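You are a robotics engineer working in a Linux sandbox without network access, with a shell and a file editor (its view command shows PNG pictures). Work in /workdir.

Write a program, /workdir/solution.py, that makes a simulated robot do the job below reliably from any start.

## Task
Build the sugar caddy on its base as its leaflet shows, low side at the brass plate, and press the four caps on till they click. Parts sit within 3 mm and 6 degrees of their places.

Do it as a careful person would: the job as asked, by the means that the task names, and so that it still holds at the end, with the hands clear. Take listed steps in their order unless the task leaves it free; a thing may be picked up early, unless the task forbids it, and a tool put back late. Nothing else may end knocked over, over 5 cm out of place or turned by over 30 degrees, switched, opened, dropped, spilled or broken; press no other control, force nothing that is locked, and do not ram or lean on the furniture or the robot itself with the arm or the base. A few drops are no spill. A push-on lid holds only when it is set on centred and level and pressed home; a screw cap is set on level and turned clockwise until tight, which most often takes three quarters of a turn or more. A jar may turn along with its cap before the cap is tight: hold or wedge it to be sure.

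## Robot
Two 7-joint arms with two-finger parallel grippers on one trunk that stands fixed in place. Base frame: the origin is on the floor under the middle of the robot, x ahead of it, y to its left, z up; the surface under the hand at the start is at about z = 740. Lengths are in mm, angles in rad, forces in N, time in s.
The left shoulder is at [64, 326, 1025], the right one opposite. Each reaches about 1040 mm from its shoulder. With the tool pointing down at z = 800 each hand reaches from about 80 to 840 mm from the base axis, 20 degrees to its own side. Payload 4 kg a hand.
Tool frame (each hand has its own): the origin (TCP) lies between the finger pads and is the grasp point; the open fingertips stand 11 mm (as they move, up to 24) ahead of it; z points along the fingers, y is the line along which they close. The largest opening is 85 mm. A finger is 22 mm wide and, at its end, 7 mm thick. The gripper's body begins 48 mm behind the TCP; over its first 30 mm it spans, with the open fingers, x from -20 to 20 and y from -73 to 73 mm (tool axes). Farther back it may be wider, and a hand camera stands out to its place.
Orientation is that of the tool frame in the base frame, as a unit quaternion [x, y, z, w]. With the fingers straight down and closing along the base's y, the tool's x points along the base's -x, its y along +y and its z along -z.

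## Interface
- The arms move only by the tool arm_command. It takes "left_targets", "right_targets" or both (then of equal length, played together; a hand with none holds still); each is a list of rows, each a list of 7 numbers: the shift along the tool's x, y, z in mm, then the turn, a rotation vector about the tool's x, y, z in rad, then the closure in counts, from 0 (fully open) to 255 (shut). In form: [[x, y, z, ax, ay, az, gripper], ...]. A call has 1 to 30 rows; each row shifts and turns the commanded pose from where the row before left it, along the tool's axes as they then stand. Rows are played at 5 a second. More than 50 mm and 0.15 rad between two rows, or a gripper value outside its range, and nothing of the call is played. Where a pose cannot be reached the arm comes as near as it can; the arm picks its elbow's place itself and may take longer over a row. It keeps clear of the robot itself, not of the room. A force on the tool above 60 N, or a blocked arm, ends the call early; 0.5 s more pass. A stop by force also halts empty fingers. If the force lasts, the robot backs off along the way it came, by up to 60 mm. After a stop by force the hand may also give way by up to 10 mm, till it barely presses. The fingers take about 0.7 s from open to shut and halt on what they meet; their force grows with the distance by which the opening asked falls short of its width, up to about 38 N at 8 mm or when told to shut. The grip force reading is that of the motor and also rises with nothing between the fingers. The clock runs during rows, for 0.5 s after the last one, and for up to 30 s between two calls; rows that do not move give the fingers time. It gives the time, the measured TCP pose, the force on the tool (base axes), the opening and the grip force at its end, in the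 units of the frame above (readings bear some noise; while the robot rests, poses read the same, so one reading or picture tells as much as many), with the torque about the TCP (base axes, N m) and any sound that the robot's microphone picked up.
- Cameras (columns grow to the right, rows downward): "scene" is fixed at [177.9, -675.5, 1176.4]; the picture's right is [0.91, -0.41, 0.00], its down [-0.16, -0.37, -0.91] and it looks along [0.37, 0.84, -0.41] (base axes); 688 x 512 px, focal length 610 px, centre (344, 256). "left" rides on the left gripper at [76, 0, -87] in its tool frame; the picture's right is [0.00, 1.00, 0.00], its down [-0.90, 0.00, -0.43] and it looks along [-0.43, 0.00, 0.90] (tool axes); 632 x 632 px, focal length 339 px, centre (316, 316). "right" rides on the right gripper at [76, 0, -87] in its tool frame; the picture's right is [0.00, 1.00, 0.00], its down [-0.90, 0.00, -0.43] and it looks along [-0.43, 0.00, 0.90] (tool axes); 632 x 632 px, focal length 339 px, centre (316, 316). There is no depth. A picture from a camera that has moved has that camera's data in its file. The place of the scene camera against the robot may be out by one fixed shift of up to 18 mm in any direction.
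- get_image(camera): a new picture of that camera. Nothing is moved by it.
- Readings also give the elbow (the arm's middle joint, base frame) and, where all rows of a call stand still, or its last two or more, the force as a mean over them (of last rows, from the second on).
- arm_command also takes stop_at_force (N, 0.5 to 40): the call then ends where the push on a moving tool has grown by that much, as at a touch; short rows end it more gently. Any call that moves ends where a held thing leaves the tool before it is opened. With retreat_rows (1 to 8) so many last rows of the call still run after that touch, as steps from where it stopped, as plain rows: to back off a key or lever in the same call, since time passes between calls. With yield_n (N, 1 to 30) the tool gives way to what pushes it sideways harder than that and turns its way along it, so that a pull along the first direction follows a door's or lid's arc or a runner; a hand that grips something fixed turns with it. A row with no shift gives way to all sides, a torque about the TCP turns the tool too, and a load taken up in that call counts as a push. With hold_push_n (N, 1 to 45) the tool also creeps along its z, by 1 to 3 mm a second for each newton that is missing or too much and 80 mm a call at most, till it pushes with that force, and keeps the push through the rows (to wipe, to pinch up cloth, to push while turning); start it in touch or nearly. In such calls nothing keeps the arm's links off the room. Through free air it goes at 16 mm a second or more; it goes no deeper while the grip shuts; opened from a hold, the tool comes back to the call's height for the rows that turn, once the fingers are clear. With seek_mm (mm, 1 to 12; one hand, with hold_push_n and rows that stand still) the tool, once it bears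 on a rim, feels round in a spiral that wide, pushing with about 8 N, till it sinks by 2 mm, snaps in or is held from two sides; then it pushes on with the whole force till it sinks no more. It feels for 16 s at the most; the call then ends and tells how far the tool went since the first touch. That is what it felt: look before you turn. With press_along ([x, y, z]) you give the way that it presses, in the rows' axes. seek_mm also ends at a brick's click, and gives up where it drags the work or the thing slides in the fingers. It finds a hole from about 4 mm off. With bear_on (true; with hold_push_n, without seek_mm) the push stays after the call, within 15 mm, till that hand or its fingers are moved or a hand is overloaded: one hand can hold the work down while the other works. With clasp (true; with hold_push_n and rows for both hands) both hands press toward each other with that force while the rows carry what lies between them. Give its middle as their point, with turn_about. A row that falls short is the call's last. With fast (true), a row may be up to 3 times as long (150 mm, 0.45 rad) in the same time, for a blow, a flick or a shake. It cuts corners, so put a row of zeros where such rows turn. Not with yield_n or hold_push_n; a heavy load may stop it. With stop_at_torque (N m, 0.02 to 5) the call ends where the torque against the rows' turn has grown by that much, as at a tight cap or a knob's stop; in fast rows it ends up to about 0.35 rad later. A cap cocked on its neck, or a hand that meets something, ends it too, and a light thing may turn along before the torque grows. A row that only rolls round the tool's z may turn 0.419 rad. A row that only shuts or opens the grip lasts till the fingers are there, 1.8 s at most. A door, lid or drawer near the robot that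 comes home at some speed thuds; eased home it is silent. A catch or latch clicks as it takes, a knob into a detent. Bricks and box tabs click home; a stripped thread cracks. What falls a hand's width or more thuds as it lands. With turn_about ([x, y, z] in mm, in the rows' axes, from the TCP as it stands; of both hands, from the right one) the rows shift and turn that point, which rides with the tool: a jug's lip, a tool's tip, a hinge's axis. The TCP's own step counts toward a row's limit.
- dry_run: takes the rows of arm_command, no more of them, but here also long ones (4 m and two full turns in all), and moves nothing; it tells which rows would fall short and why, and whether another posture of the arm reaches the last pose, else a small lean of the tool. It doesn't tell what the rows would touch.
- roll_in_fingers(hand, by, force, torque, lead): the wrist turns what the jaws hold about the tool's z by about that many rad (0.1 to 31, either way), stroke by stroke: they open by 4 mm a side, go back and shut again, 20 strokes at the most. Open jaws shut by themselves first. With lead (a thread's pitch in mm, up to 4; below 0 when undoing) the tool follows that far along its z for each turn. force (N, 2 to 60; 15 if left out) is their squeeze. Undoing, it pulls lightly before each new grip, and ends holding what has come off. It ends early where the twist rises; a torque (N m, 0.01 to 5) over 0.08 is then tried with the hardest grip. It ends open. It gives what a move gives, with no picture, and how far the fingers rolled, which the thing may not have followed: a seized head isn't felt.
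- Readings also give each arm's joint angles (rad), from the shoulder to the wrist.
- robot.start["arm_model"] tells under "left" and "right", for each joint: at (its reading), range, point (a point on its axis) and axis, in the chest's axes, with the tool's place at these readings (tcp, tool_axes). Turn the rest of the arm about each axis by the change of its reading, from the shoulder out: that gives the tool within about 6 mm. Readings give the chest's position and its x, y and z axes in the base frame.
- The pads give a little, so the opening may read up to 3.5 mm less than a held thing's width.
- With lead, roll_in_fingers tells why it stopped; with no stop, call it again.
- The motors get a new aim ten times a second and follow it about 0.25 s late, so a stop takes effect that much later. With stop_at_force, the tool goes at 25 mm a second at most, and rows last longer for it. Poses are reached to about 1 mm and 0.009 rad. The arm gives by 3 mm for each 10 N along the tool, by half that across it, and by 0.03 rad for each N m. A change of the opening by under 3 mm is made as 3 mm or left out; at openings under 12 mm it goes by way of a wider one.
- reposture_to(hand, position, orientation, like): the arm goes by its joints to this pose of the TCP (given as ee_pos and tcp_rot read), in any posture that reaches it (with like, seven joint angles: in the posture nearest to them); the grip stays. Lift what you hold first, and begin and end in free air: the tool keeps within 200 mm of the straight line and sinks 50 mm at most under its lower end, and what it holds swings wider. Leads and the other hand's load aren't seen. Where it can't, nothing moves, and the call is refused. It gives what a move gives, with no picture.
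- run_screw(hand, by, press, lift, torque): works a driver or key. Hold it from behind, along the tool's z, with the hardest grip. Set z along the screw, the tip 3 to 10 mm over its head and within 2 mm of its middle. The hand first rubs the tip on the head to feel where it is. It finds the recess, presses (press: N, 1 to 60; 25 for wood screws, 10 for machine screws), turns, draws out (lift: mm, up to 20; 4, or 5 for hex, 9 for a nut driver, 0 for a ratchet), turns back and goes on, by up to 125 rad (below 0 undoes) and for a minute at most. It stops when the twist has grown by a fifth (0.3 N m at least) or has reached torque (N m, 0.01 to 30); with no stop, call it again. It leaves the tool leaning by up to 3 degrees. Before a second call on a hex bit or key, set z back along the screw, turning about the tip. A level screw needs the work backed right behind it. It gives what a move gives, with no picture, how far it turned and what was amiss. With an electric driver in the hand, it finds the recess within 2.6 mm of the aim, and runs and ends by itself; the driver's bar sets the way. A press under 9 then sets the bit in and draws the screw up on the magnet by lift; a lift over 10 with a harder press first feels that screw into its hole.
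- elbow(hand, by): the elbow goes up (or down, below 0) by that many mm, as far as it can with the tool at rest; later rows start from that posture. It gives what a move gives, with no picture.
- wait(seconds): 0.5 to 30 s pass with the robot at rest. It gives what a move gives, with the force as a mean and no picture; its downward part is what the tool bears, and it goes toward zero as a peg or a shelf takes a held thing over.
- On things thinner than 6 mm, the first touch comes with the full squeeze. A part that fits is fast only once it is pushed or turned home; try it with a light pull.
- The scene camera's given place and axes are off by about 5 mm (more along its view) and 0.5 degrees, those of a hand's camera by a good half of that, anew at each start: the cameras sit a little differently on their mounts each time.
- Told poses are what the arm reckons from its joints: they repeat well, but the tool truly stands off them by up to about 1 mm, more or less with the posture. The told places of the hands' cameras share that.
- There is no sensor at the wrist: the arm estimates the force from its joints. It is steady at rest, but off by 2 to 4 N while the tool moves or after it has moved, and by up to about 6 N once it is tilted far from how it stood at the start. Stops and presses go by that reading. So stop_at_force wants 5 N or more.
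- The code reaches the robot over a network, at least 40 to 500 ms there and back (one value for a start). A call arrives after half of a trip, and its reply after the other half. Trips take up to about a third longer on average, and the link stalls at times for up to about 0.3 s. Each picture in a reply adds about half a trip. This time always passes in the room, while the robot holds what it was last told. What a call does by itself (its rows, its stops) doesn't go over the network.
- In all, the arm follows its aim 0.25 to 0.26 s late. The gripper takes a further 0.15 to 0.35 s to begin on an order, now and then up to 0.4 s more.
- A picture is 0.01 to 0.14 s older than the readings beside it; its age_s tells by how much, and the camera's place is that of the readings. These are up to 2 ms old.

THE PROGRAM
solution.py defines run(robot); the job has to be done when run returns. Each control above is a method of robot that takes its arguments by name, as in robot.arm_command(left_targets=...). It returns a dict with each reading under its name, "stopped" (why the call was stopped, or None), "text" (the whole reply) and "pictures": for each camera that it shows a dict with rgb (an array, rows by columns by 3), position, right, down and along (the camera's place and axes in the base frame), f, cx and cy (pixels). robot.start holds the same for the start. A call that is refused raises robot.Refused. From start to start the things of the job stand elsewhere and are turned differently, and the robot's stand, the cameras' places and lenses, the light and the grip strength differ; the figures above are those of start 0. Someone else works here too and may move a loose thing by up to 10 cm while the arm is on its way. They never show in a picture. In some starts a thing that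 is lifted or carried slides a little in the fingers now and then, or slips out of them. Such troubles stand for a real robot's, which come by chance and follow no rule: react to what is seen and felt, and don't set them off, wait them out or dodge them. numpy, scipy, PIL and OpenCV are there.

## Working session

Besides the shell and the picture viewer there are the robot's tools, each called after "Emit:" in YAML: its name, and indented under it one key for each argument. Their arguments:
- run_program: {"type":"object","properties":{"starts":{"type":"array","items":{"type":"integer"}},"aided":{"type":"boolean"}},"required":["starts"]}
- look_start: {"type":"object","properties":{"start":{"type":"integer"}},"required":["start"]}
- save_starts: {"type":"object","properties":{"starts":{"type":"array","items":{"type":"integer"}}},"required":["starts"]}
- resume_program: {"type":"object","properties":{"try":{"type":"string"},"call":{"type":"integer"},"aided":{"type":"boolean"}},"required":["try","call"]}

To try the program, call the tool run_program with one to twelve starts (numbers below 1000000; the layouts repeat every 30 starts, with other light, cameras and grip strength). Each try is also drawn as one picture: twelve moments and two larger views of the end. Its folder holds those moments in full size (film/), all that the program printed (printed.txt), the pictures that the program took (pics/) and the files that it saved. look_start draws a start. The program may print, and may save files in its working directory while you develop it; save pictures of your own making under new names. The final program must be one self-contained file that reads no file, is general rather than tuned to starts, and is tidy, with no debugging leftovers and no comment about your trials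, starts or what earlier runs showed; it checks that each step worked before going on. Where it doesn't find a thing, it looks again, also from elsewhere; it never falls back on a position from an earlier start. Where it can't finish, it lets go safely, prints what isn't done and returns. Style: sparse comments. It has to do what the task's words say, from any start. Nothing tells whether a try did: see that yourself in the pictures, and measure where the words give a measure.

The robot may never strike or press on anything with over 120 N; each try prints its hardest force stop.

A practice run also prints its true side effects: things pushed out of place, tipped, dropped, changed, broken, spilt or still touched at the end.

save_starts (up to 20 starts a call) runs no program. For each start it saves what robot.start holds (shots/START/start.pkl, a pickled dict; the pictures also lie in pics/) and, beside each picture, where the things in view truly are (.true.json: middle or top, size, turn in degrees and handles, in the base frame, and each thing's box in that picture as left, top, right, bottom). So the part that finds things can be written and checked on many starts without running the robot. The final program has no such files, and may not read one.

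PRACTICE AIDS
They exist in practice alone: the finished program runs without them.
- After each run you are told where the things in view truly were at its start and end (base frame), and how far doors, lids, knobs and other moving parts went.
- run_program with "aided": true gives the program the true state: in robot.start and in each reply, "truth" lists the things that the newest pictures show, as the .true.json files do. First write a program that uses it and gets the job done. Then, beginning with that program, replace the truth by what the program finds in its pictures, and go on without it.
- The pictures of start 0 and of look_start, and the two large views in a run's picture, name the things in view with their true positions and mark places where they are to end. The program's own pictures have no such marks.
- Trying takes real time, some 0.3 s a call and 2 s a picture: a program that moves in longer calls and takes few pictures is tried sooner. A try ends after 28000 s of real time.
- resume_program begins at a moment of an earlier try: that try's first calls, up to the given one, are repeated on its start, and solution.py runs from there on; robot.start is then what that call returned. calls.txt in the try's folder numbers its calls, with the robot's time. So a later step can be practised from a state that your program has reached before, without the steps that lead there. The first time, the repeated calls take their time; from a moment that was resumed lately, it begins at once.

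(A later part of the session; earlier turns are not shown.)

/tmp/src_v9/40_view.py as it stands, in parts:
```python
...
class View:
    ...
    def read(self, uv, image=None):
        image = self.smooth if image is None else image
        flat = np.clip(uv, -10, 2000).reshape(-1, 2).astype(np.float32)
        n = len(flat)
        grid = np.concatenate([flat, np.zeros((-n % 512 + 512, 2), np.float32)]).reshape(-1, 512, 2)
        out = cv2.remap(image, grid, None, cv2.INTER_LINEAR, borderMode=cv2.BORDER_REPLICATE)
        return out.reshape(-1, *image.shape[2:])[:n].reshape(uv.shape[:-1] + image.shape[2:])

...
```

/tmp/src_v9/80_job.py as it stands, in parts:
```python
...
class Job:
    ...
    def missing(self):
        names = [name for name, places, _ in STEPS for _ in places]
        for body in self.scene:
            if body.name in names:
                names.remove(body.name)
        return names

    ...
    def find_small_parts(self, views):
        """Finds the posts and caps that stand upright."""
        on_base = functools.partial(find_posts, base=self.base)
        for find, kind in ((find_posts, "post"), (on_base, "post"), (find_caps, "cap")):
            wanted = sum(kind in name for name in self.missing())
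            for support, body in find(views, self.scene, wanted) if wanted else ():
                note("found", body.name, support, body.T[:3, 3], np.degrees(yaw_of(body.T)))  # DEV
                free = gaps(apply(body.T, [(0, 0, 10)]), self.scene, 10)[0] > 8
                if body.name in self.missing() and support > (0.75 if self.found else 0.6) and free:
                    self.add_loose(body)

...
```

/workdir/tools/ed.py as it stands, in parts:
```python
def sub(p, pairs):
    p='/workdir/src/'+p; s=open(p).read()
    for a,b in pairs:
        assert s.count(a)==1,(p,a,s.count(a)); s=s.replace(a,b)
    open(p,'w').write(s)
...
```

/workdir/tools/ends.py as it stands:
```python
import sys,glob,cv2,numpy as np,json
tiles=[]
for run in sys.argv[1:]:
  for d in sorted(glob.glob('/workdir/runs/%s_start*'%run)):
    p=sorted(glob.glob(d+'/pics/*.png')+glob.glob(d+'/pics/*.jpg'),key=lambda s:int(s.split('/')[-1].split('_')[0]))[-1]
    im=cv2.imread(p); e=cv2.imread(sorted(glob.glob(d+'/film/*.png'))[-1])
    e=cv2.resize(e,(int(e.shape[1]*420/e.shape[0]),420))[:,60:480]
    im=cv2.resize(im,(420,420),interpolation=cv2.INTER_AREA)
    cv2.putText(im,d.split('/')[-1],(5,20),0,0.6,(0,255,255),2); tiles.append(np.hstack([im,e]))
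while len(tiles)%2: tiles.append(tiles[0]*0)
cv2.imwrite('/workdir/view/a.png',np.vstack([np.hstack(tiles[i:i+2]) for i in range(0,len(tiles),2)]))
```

```bash
cd /workdir && python3 tools/ends.py 051 && grep -n "def fit_post" -A45 src/60_find.py | head -120
```

```text
146:def fit_post(views, post, scene):
147-    """Shifts and turns a standing post onto the edges, grooves and all, and tells how well it fits."""
148-    start, tried = post.T, []
149-    for turn in (0, PI / 4, PI / 8, -PI / 8):
150-        best_fit(views, [post], scene, [start @ shift(yaw=turn)], (2.5, 2.5, 0.8, 0.002, 0.002, 0.12))
151-        for T in [post.T @ shift(yaw=k * PI / 2) for k in range(4)]:
152-            support = best_fit(views, [post], scene, [T], (0.8, 0.8, 0.8, 0.002, 0.002, 0.03))
153-            tried.append((support + 0.1 * grooves_seen(views, post, scene), support, post.T))
154-        _, support, T = max(tried, key=lambda t: t[0])
155-        if support > 0.88:
156-            break
157-    post.T = levelled(T, start[2, 3])
158-    return support
159-
160-
161-def find_posts(views, scene, wanted, base=None):
162-    """Posts that stand on the table, or else on the base, and are not in the scene yet, the surest first."""
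163-    floor = TABLE + BASE_THICK * bool(base)
164-    image = evidence(views, "dark", floor + np.array([12, 30, 48]), [body for body in scene if body is not base])
165-    if base:
166-        image[~over(base, np.dstack([GRID, image]), 0)] = -1
167-    spots = [np.r_[GRID[i], floor] for i, score in peaks(cv2.blur(image, (9, 9)), wanted + 2, 32) if score > 0.1]
168-    stand_ins = [Body("short post", SHAPES["short post"], shift(*p)) for p in spots[:wanted]]
169-    found = []
170-    for k, p in enumerate(spots):
171-        if near := nearest(views, p + (0, 0, 64)):
172-            kinds = [Body(name, SHAPES[name], shift(*p)) for name in ("short post", "tall post")]
173-            others = scene + stand_ins[:k] + stand_ins[k + 1:]
174-            found.append(max(((fit_post(near, post, others), post) for post in kinds), key=lambda t: t[0]))
175-    return sorted(found, key=lambda t: -t[0])
176-
177-
178-def find_caps(views, scene, wanted):
179-    image = cv2.blur(evidence(views, "brass", [TABLE + 8], scene), (9, 9))
180-    found = []
181-    for i, score in peaks(image, wanted + 2, 28):
182-        cap, near = Body("cap", SHAPES["cap"], np.eye(4)), nearest(views, np.r_[GRID[i], TABLE + 8])
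183-        if score > 0.2 and near:
184-            found.append((best_fit(near, [cap], scene, [shift(*GRID[i], TABLE)], (2.5, 2.5, 0.8) + (1e-3,) * 3), cap))
185-            cap.T = levelled(cap.T, TABLE)
186-    return sorted(found, key=lambda t: -t[0])
187-
188-
189-def plate_contrast(view, T, scene):
190-    """How much yellower the middle of the base's face at -y is than its flanks; None if it is hidden."""
191-    X = np.array([(x, -101, z) for x in np.arange(-110, 111, 2.0) for z in (-6, -9, -12)])
```

View /workdir/view/a.png

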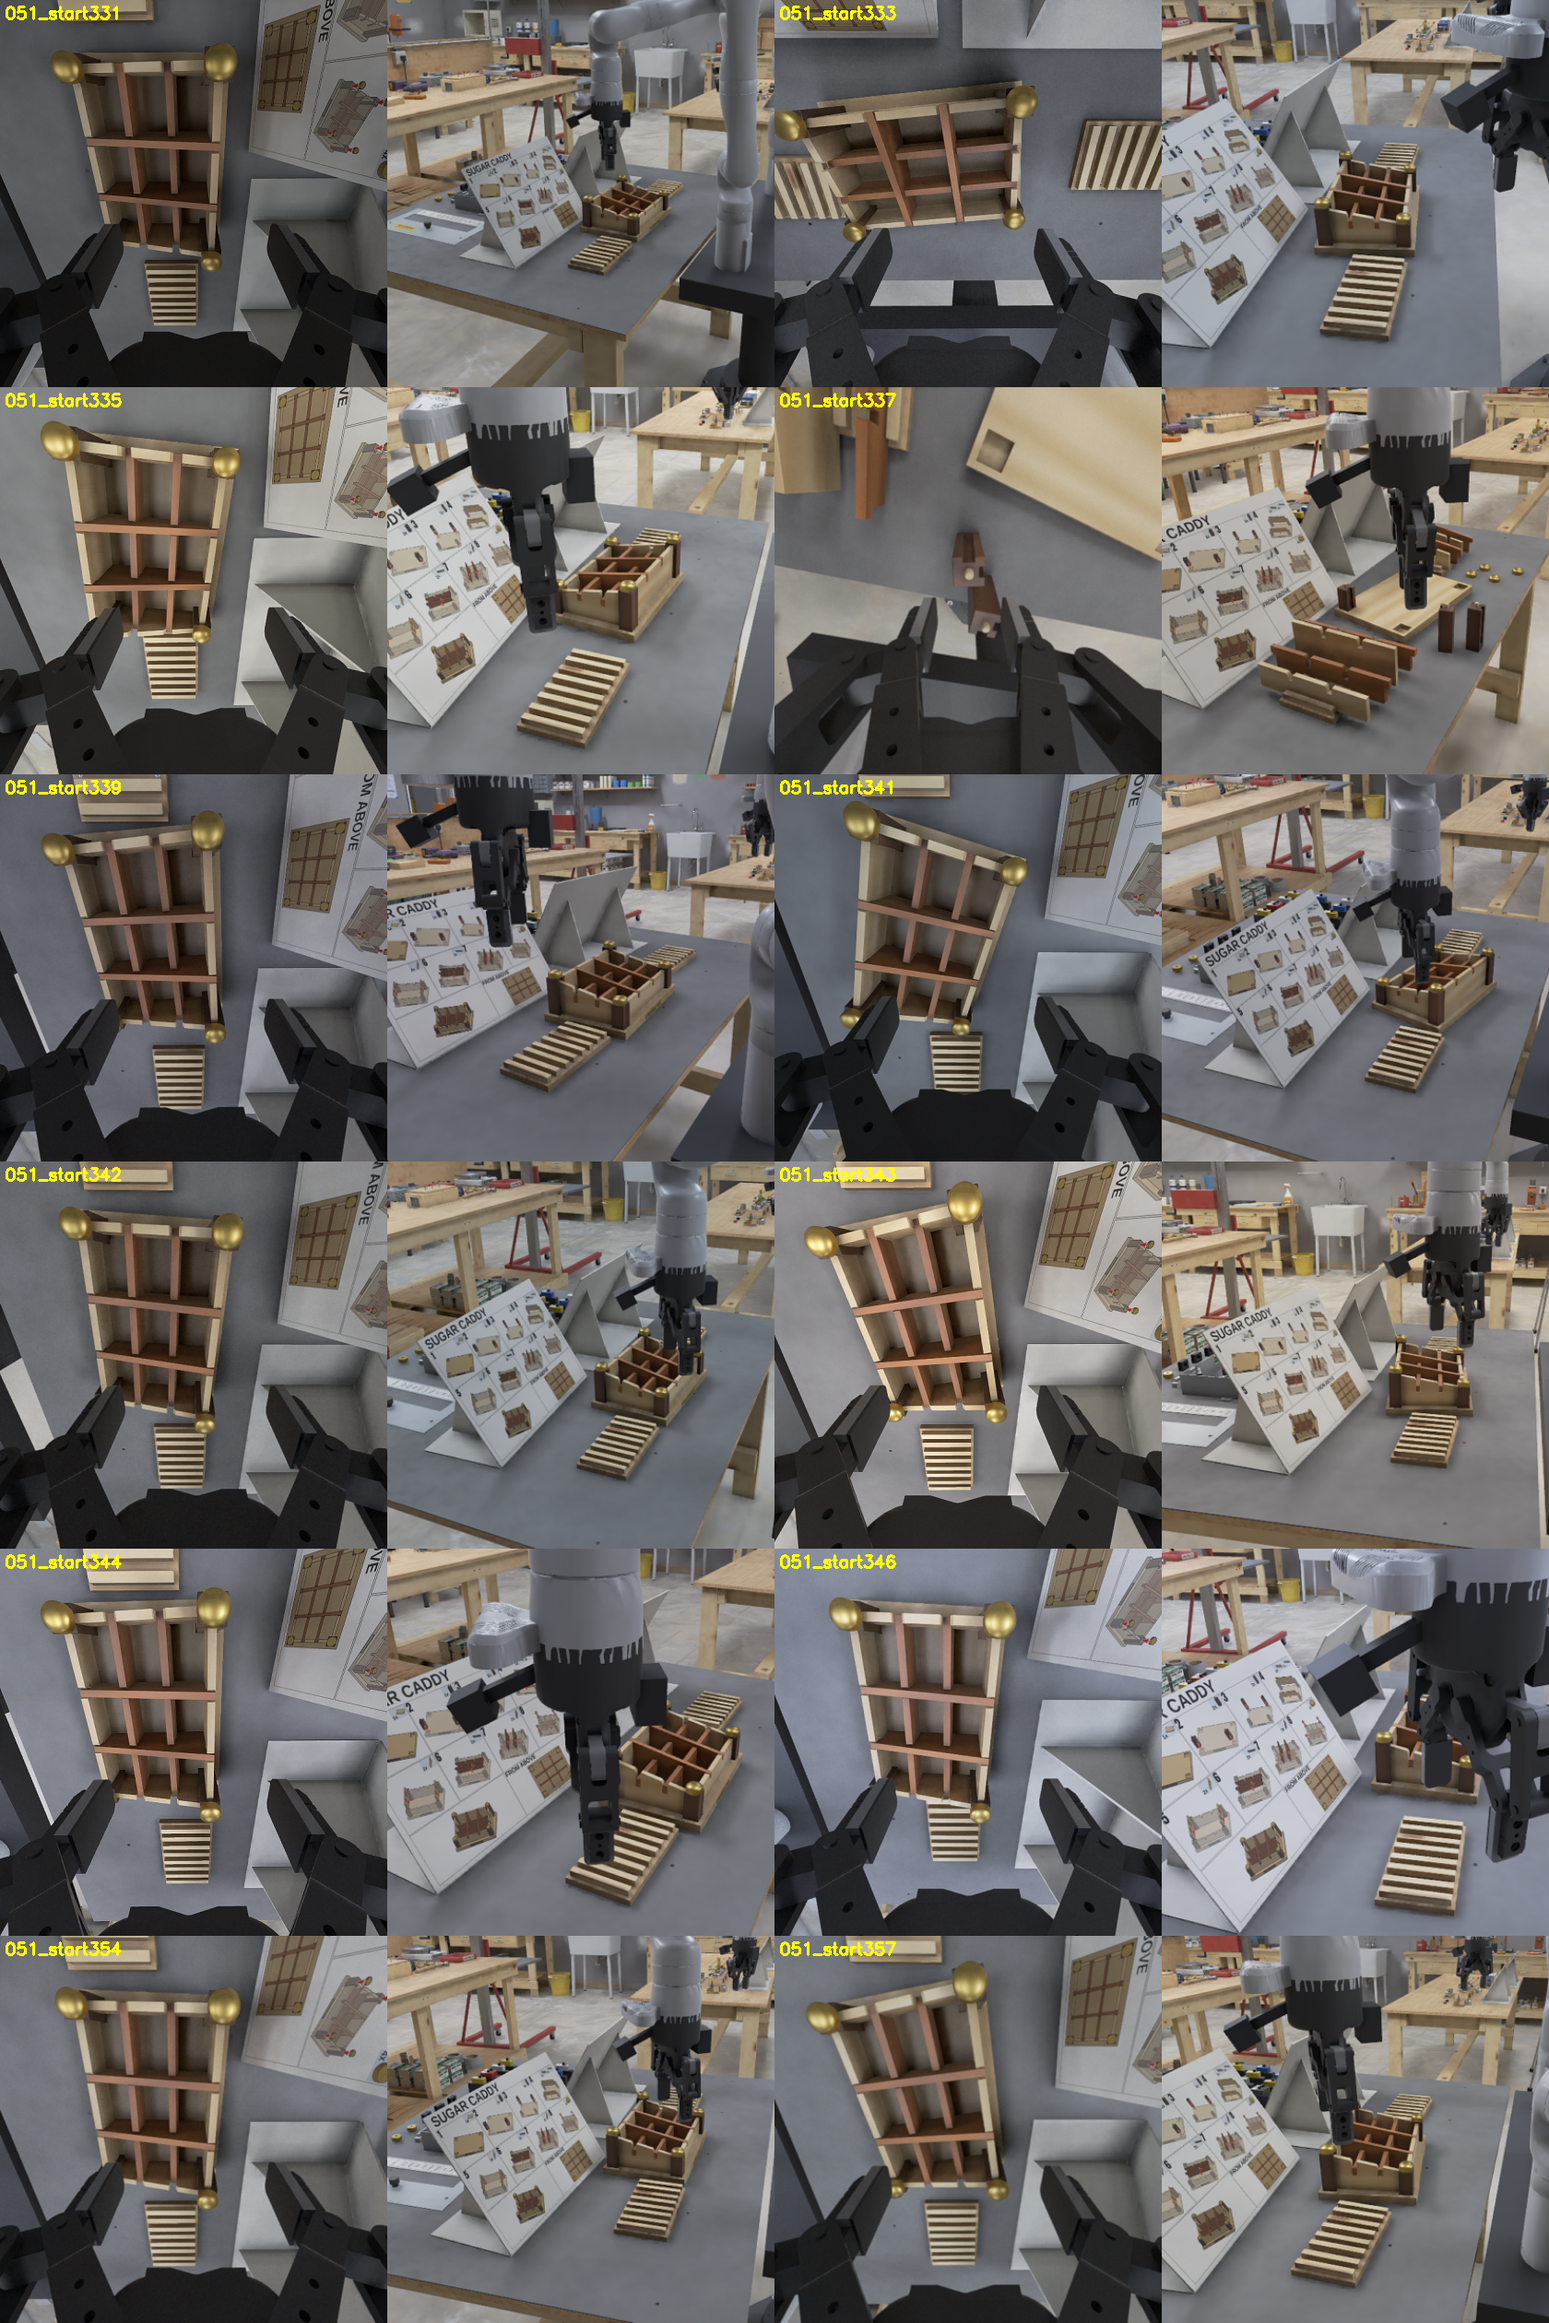

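```bash
cd /workdir && for r in runs/04[5-9]_* runs/05*; do f=$(ls $r/log*.txt $r/*.log 2>/dev/null | head -1); [ -z "$f" ] && f=$r/printed.txt; grep -hE "gone|found|base again|base moved" $f | awk -v r=$(basename $r) '{print r, $0}' | awk '/base again/{p=1} p' | cut -c1-130 | head -14; done | head -120; cat tools/brief.sh
```

```text
045_start15 p123 c475 base again 0.70
045_start15 p123 c475 found cap 0.83 [301.96 -383.97 740.00] 0.00
045_start20 p114 c412 base again 0.82
045_start20 p180 c707 base again 0.84
045_start20 p180 c707 found cap 0.83 [380.84 -210.16 740.00] -0.00
045_start21 p132 c491 base again 0.83
045_start21 p132 c491 found cap 0.93 [276.14 -177.59 740.00] -0.00
045_start22 p32 c123 base again 0.97
045_start22 p32 c123 found short post 0.93 [344.97 -206.17 740.00] -42.04
045_start22 p131 c496 base again 0.91
045_start22 p131 c496 found cap 0.96 [216.46 -151.89 740.00] 0.00
045_start22 p140 c539 base again 0.90
045_start22 p140 c539 found cap 0.95 [275.62 59.25 740.00] -0.00
045_start22 p163 c643 base again 0.92
045_start22 p163 c643 found cap 0.97 [304.32 -210.68 740.00] -0.00
046_start24 p133 c513 base again 0.86
046_start24 p133 c513 found cap 0.96 [284.63 -272.95 740.00] -0.00
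046_start25 p36 c145 base again 0.95
046_start25 p36 c145 found short post 0.58 [661.62 435.72 740.00] -15.32
046_start25 p36 c145 found short post 0.48 [353.32 74.87 740.00] 71.45
046_start25 p36 c145 found short post 0.46 [318.56 88.85 740.00] 161.78
046_start25 p139 c585 base again 0.95
046_start25 p139 c585 found cap 0.90 [334.71 -123.54 740.00] 0.00
046_start25 p148 c627 base again 0.95
046_start25 p163 c686 base again 0.96
046_start25 p163 c686 found cap 0.90 [330.50 -121.20 740.00] -0.00
046_start25 p197 c853 base again 0.94
046_start25 p197 c853 found cap 0.96 [298.26 22.13 740.00] -0.00
046_start26 p109 c428 base again 0.84
046_start26 p109 c428 found cap 0.90 [276.86 -115.30 740.00] -0.00
046_start27 p53 c197 base again 0.82
046_start27 p113 c415 base again 0.81
046_start27 p148 c536 base again 0.76
046_start27 p183 c651 base again 0.78
046_start27 p206 c779 base again 0.75
046_start27 p206 c779 found cap 0.73 [229.41 2.81 740.00] -0.00
046_start28 p35 c137 base again 0.93
046_start28 p35 c137 found tall post 0.90 [626.35 -101.17 760.00] 13.08
046_start28 p152 c626 base again 0.88
046_start28 p152 c626 found cap 0.95 [431.65 -303.10 740.00] -0.00
046_start29 p21 c84 base again 0.95
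046_start29 p21 c84 found short post 0.96 [282.97 112.33 740.00] 101.52
046_start29 p21 c84 found short post 0.55 [638.71 400.03 740.00] -13.81
047_start301 p125 c443 base again 0.77
047_start302 p137 c537 base again 0.94
047_start302 p137 c537 found cap 0.79 [340.96 -139.16 740.00] 0.00
047_start303 p114 c431 base again 0.76
047_start303 p138 c508 base again 0.88
047_start303 p165 c610 base again 0.82
047_start303 p165 c610 found cap 0.94 [382.52 -78.63 740.00] -0.00
047_start303 p195 c755 base again 0.78
047_start305 p71 c268 base again 0.88
047_start305 p150 c553 base again 0.89
047_start305 p150 c553 found cap 0.94 [236.99 -189.31 740.00] 0.00
047_start307 p77 c277 base again 0.86
047_start307 p95 c338 base again 0.76
047_start307 p130 c499 base again 0.85
047_start307 p168 c656 base again 0.84
047_start307 p168 c656 found cap 0.87 [376.77 -296.20 740.00] 0.00
047_start307 p196 c856 base again 0.67
047_start307 p217 c965 base again 0.68
047_start307 p224 c1007 base again 0.65
047_start307 p231 c1061 base again 0.70
047_start309 p82 c298 base again 0.87
047_start309 p82 c298 gone cap [386.20 -101.62 740.00]
047_start309 p82 c298 found cap 0.75 [385.96 -110.32 740.00] 0.00
047_start309 p117 c431 base again 0.85
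047_start309 p147 c536 base again 0.78
047_start309 p156 c579 base again 0.84
047_start309 p174 c637 base again 0.76
047_start310 p121 c457 base again 0.85
047_start310 p121 c457 found cap 0.92 [448.53 82.24 740.00] 0.00
047_start310 p157 c690 base again 0.86
047_start310 p157 c690 found cap 0.84 [454.24 171.40 740.00] -0.00
051_start331 p134 c560 base again 0.95
051_start331 p134 c560 found cap 0.95 [338.58 -72.12 740.00] 0.00
051_start331 p142 c593 base again 0.94
051_start331 p142 c593 found cap 0.92 [293.49 -33.97 740.00] -0.00
051_start335 p36 c139 base again 0.94
051_start335 p36 c139 found tall post 0.89 [241.94 61.16 740.00] -132.77
051_start335 p36 c139 found short post 0.46 [210.99 70.01 740.00] 83.58
051_start335 p55 c204 base again 0.94
051_start341 p130 c496 base again 0.86
051_start341 p130 c496 found cap 0.89 [215.82 -117.71 740.00] 0.00
051_start344 p132 c462 base again 0.79
051_start346 p141 c589 base again 0.95
051_start346 p141 c589 found cap 0.95 [252.68 -498.78 740.00] -0.00
051_start357 p111 c407 base again 0.77
051_start357 p111 c407 gone cap [338.35 -310.27 740.00]
051_start357 p111 c407 found cap 0.65 [337.48 -308.29 740.00] -0.00
051_start357 p167 c674 base again 0.74
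051_start357 p167 c674 found cap 0.73 [338.18 -309.73 740.00] -0.00
#!/bin/bash
# usage: brief.sh RUN [N]
for d in /workdir/runs/$1_start*; do echo "=========== $(basename $d)"; grep "=====\|SETBACK\|FORCED\|aside\|fallen\|set down\|reposture\|gone\|moved\|cpu\|thud\|taken\|felt" $d/log.txt | cut -c1-130 | head -${2:-60}; echo "dry failures: $(grep -c ' dry ' $d/log.txt)"; done
```

```bash
cd /workdir && grep -n "tall post" runs/051_start335/log.txt | head; awk 'NR>=95 && NR<=190' runs/051_start335/log.txt | cut -c1-140 | grep -E "=====|gripped|load|down|align|SETBACK" | head -70
```

```text
18:p11 c45 found tall post 0.94 [239.95 67.96 740.00] -120.91
20:p11 c45 found tall post 0.89 [301.52 452.71 740.00] 169.64
72:p27 c101 ===== tall post left 0 [239.95 67.96 740.00] [118.00 78.00 -12.00] -0.00
76:p29 c113 gripped tall post 28.10 [0.30 -2.50 0.60] [0.58 -0.01 0.20 | 3.5 2.0 4.8]
79:p30 c115 SETBACK the tall post slipped out of the fingers 
81:p36 c139 found tall post 0.89 [241.94 61.16 740.00] -132.77
83:p36 c139 ===== tall post right 0 [241.94 61.16 740.00] [118.00 78.00 -12.00] -0.00
86:p38 c148 gripped tall post 28.10 [-0.60 0.90 1.30] [-0.35 -0.58 -0.33 | 1.8 0.8 -3.7]
127:p48 c173 SETBACK the tall post does not go in 
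135:p55 c204 ===== tall post left 0 [284.00 -6.00 740.00] [118.00 78.00 -12.00] -0.00
p42 c157 load 0 0.86 146 [0.78 -0.12 -0.65 | 1.5 1.6 -0.3]
p42 c157 load 15 0.79 144 [0.76 -0.07 -0.17 | 1.3 -1.0 0.1]
p42 c157 align [-0.20 0.10 0.25 | 6.2 -0.2 -1.8]
p42 c158 down 8.25 [-0.40 0.00 0.00]
p43 c160 load 0 0.95 147 [1.05 -0.12 -0.92 | 1.4 5.7 -0.1]
p43 c160 load 15 0.78 164 [0.94 -0.09 -4.04 | 1.5 -0.7 0.1]
p44 c162 load 0 0.92 146 [1.06 -0.12 -0.85 | 1.3 3.4 -0.1]
p44 c162 load 15 0.79 151 [0.93 -0.10 -3.65 | 1.6 0.2 -0.0]
p44 c162 align [0.06 0.30 0.70 | 3.3 0.9 6.3]
p45 c164 load 0 0.90 145 [1.05 -0.12 -0.55 | 1.1 2.5 -0.0]
p45 c164 load 15 0.80 143 [0.93 -0.11 -0.62 | 1.3 0.3 -0.0]
p45 c164 align [-0.02 -0.01 0.38 | 4.6 1.1 6.1]
p45 c165 down 8.02 [-0.50 0.00 0.40]
p46 c167 load 0 0.94 147 [1.17 -0.14 -1.00 | 1.2 6.6 -0.1]
p46 c167 load 15 0.79 165 [0.99 -0.12 -5.30 | 1.1 -1.1 0.0]
p47 c169 load 0 0.92 147 [1.14 -0.12 -0.95 | 0.9 5.3 -0.1]
p47 c169 load 15 0.76 146 [0.98 -0.12 0.33 | 1.1 0.6 -0.0]
p47 c169 align [-0.30 0.46 1.38 | 1.4 0.1 -1.9]
p48 c171 load 0 0.91 145 [1.18 -0.13 -0.78 | 1.0 3.7 -0.1]
p48 c171 load 15 0.78 147 [0.96 -0.11 -2.32 | 1.2 0.5 -0.0]
p48 c171 align [-0.13 -0.04 0.58 | 3.2 0.6 -2.1]
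p48 c172 down 8.12 [-1.00 0.60 0.20]
p48 c173 SETBACK the tall post does not go in 
p49 c175 load 0 0.96 146 [1.65 -0.14 -1.39 | 0.7 11.6 -0.1]
p49 c175 load 15 0.89 151 [0.87 -0.16 11.94 | 1.2 -2.9 0.1]
p49 c178 set down [0.39 0.67 -1.53] [-0.60 0.30 2.10]
p55 c204 ===== tall post left 0 [284.00 -6.00 740.00] [118.00 78.00 -12.00] -0.00
p57 c214 gripped tall post 28.10 [0.20 -0.30 -0.10] [-0.15 0.60 -0.46 | -2.0 -2.0 -4.2]
p58 c215 load 0 0.98 150 [-0.92 -0.20 -0.25 | -2.1 -0.7 0.0]
p59 c220 load 0 0.95 149 [0.49 0.17 -0.48 | -2.6 1.9 0.2]
p59 c220 load 15 0.71 174 [0.48 0.10 0.29 | -2.2 -1.1 -0.1]
p60 c222 load 0 0.94 148 [0.50 0.16 -0.22 | -2.1 2.1 0.2]
p60 c222 load 15 0.78 143 [0.37 0.10 3.05 | -1.5 -0.2 -0.0]
p60 c222 align [0.79 -0.95 -0.31 | -4.1 -0.2 2.9]
p61 c224 load 0 0.92 149 [0.45 0.15 -0.41 | -2.3 2.3 0.1]
p61 c224 load 15 0.77 145 [0.37 0.09 1.00 | -1.9 -0.5 -0.0]
p61 c224 align [0.02 -0.40 0.01 | -4.9 0.7 3.0]
p62 c226 load 0 0.92 149 [0.46 0.16 -0.42 | -2.3 2.5 0.2]
p62 c226 load 15 0.79 147 [0.38 0.10 1.13 | -2.2 -0.6 0.0]
p62 c226 align [0.27 0.07 0.21 | -5.2 1.4 3.0]
p62 c227 down -0.71 [-0.50 -0.10 -0.10]
p63 c232 ===== tall post left 0.47 [301.52 452.71 740.00] [-118.00 78.00 -12.00] -0.00
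p64 c236 SETBACK the tall post faces another way 
p64 c236 ===== tall post left 0.47 [301.37 452.51 740.00] [-118.00 78.00 -12.00] -0.00
p66 c248 gripped tall post 28.10 [1.40 -1.30 -0.50] [-0.29 -0.43 -0.36 | 5.6 -0.6 -7.5]
p67 c249 load 0 0.95 147 [-0.49 0.13 -0.17 | 3.2 3.2 -0.4]
p68 c254 load 0 0.94 150 [0.31 -0.10 -1.28 | 2.3 -0.4 -0.1]
p68 c254 load 15 0.68 170 [0.25 -0.05 1.06 | 2.2 -2.4 0.2]
p69 c256 load 0 0.93 150 [0.01 -0.10 -0.65 | 1.8 -1.5 -0.1]
p69 c256 load 15 0.76 151 [0.12 -0.06 -5.37 | 1.8 0.4 0.0]
p69 c256 align [0.52 0.18 -1.19 | -2.5 -0.5 2.0]
p70 c258 load 0 0.92 150 [0.01 -0.10 -0.65 | 1.6 -1.7 -0.0]
p70 c258 load 15 0.79 144 [0.16 -0.07 0.84 | 1.7 0.3 0.2]
p70 c258 align [0.06 -0.35 -0.72 | -2.8 -1.3 2.5]
p71 c260 load 0 0.91 150 [-0.00 -0.11 -0.63 | 1.6 -1.6 -0.0]
p71 c260 load 15 0.78 144 [0.14 -0.08 0.87 | 1.6 0.4 0.2]
p71 c260 align [0.18 -0.58 -0.69 | -2.7 -1.5 2.8]
p72 c262 load 0 0.92 150 [0.24 -0.12 -1.19 | 1.8 -0.1 0.0]
p72 c262 load 15 0.80 145 [0.19 -0.08 0.67 | 1.6 0.1 0.2]
p72 c262 align [-0.09 0.30 -0.51 | -3.0 -3.6 2.4]
p72 c263 down -1.59 [-0.20 -1.00 2.70]
p73 c268 ===== front board left 1.03 [405.40 411.97 752.56] [0.00 -78.00 0.00] 0.22
```

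```bash
cd /workdir && for d in runs/04[5-7]_* runs/051*; do awk -v r=$(basename $d) '/=====/{name=$4" "$5} / down /{ if ($4>2.5 || $3=="down" && $4>2.5) print r, name, $0}' $d/log.txt | grep -v "set down" | cut -c1-120; done | head -60
```

```text
045_start19 end board p80 c291 down 51.29 [2.10 -0.80 1.60] stopped in row 20 (right hand): the force on the tool change
045_start20 long divider p98 c362 down 12.40 [0.10 0.00 -1.30] stopped in row 29 (left hand): the force on the tool chan
045_start20 long divider p103 c373 down 23.35 [-0.50 -0.60 -0.90] stopped in row 25 (left hand): the force on the tool c
045_start20 long divider p106 c380 down 26.38 [-1.90 -0.20 -1.00] stopped in row 24 (left hand): the force on the tool c
045_start20 sloped divider p137 c496 down 20.16 [-1.60 -1.70 0.10] stopped in row 30 (right hand): the force on the tool
045_start22 short post p18 c72 down 8.75 [0.60 1.10 0.00] stopped in row 6 (right hand): the force on the tool changed b
045_start22 cap left p176 c696 down 2.59 [-1.20 0.20 3.20] stopped in row 6 (left hand): the force on the tool changed b
046_start23 tall post p32 c119 down 7.92 [0.20 -1.30 -0.30] stopped in row 7 (right hand): the force on the tool changed
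046_start23 back board p63 c223 down 2.87 [0.50 -0.50 5.00] None
046_start27 sloped divider p139 c502 down 24.35 [-1.20 1.40 -1.10] stopped in row 28 (right hand): the force on the tool
046_start27 sloped divider p164 c595 down 19.61 [-1.70 -1.00 -0.30] stopped in row 30 (right hand): the force on the too
046_start27 sloped divider p169 c606 down 12.35 [-3.20 -0.40 0.50] stopped in row 3 (right hand): the force on the tool 
046_start27 sloped divider p174 c617 down 11.14 [-1.40 -0.60 -1.70] stopped in row 4 (right hand): the force on the tool
046_start29 tall post p56 c198 down 8.23 [-1.60 0.20 0.40] stopped in row 6 (right hand): the force on the tool changed 
047_start300 short post p23 c88 down 9.45 [0.70 0.50 -0.40]
047_start301 tall post p39 c146 down 7.81 [-0.40 -1.80 -0.50]
047_start301 sloped divider p102 c378 down 55.77 [-0.20 -1.40 -3.00]
047_start301 sloped divider p107 c388 down 56.00 [-1.10 -1.40 -1.50]
047_start301 sloped divider p114 c402 down 52.34 [-0.40 0.50 -1.10]
047_start301 sloped divider p117 c411 SETBACK the sloped divider cannot be put down 
047_start302 front board p52 c186 down 2.61 [-0.60 -0.20 1.70]
047_start302 cap left p127 c488 down 2.55 [0.00 1.20 3.40]
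047_start303 sloped divider p105 c397 down 26.19 [2.50 0.90 -1.00]
047_start303 sloped divider p121 c458 down 22.65 [1.30 -0.60 2.00]
047_start303 sloped divider p125 c466 down 55.82 [0.00 0.80 -0.50]
047_start303 sloped divider p129 c474 down 55.39 [2.40 -0.30 -0.90]
047_start304 back board p61 c216 down 2.56 [0.20 -0.70 -0.20]
047_start306 sloped divider p99 c373 down 19.74 [-1.00 -1.70 -1.50]
047_start307 end board p68 c243 down 50.45 [-0.90 -0.30 1.40]
047_start307 end board p85 c306 down 49.56 [0.30 0.70 2.00]
047_start307 end board p88 c315 SETBACK the end board cannot be put down 
047_start307 long divider p121 c465 down 33.08 [0.00 0.40 1.20]
047_start309 catch long p137 c504 down 20.36 [-1.50 0.10 0.60]
047_start309 catch long p140 c513 SETBACK the long divider cannot be put down 
047_start309 catch long p148 c543 SETBACK the long divider cannot be put down 
047_start309 long divider p164 c605 down 20.45 [1.00 1.50 1.40]
047_start309 long divider p167 c614 SETBACK the long divider cannot be put down 
047_start309 long divider p182 c671 down 26.65 [1.20 0.50 1.10]
047_start309 long divider p185 c680 SETBACK the long divider cannot be put down 
047_start310 tall post p41 c152 down 12.02 [-1.90 0.70 0.30]
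047_start311 front board p49 c181 down 2.78 [-0.20 0.20 6.50]
047_start311 end board p63 c240 down 2.97 [0.80 -0.90 1.10]
047_start311 long divider p86 c333 down 3.13 [1.10 -1.70 2.50]
051_start331 front board p47 c179 down 2.66 [0.20 -0.10 3.90]
051_start333 sloped divider p104 c397 down 2.53 [-4.10 -1.50 1.50]
051_start335 tall post p42 c158 down 8.25 [-0.40 0.00 0.00]
051_start335 tall post p45 c165 down 8.02 [-0.50 0.00 0.40]
051_start335 tall post p48 c172 down 8.12 [-1.00 0.60 0.20]
051_start335 long divider p124 c460 down 2.93 [0.80 -1.30 -0.30]
051_start344 back board p67 c231 down 2.98 [-0.20 -0.10 2.90]
051_start344 sloped divider p121 c422 down 22.31 [-0.30 -0.30 1.50]
051_start344 sloped divider p124 c431 SETBACK the sloped divider cannot be put down 
051_start346 sloped divider p101 c391 down 19.16 [-2.70 -1.00 1.80]
051_start357 long divider p102 c374 down 17.30 [-1.40 3.60 2.20]
```

```bash
cd /workdir && cp -r src /tmp/src_v10 && python3 - <<'E'
exec(open('tools/ed.py').read())
sub('80_job.py',[
("""support > (0.75 if self.found else 0.6) and free:""","""support > (0.72 if self.found and kind == "post" else 0.6) and free:"""),
])
E
grep -n "0.72 if self.found" src/80_job.py | awk '{print length($0)}'; sed -n '/def find_small_parts/,/def search/p' src/80_job.py
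```

```text
123
    def find_small_parts(self, views):
        """Finds the posts and caps that stand upright."""
        on_base = functools.partial(find_posts, base=self.base)
        for find, kind in ((find_posts, "post"), (on_base, "post"), (find_caps, "cap")):
            wanted = sum(kind in name for name in self.missing())
            for support, body in find(views, self.scene, wanted) if wanted else ():
                note("found", body.name, support, body.T[:3, 3], np.degrees(yaw_of(body.T)))  # DEV
                free = gaps(apply(body.T, [(0, 0, 10)]), self.scene, 10)[0] > 8
                if body.name in self.missing() and support > (0.72 if self.found and kind == "post" else 0.6) and free:
                    self.add_loose(body)

    def search(self):
```

```bash
cd /workdir && python3 - <<'E'
exec(open('tools/ed.py').read())
sub('80_job.py',[
("""            wanted = sum(kind in name for name in self.missing())
            for support""","""            wanted = sum(kind in name for name in self.missing())
            enough = 0.72 if self.found and kind == "post" else 0.6
            for support"""),
("""support > (0.72 if self.found and kind == "post" else 0.6) and free:""","""support > enough and free:"""),
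])
E
tools/build.sh
```

```text
2357 solution.py
```

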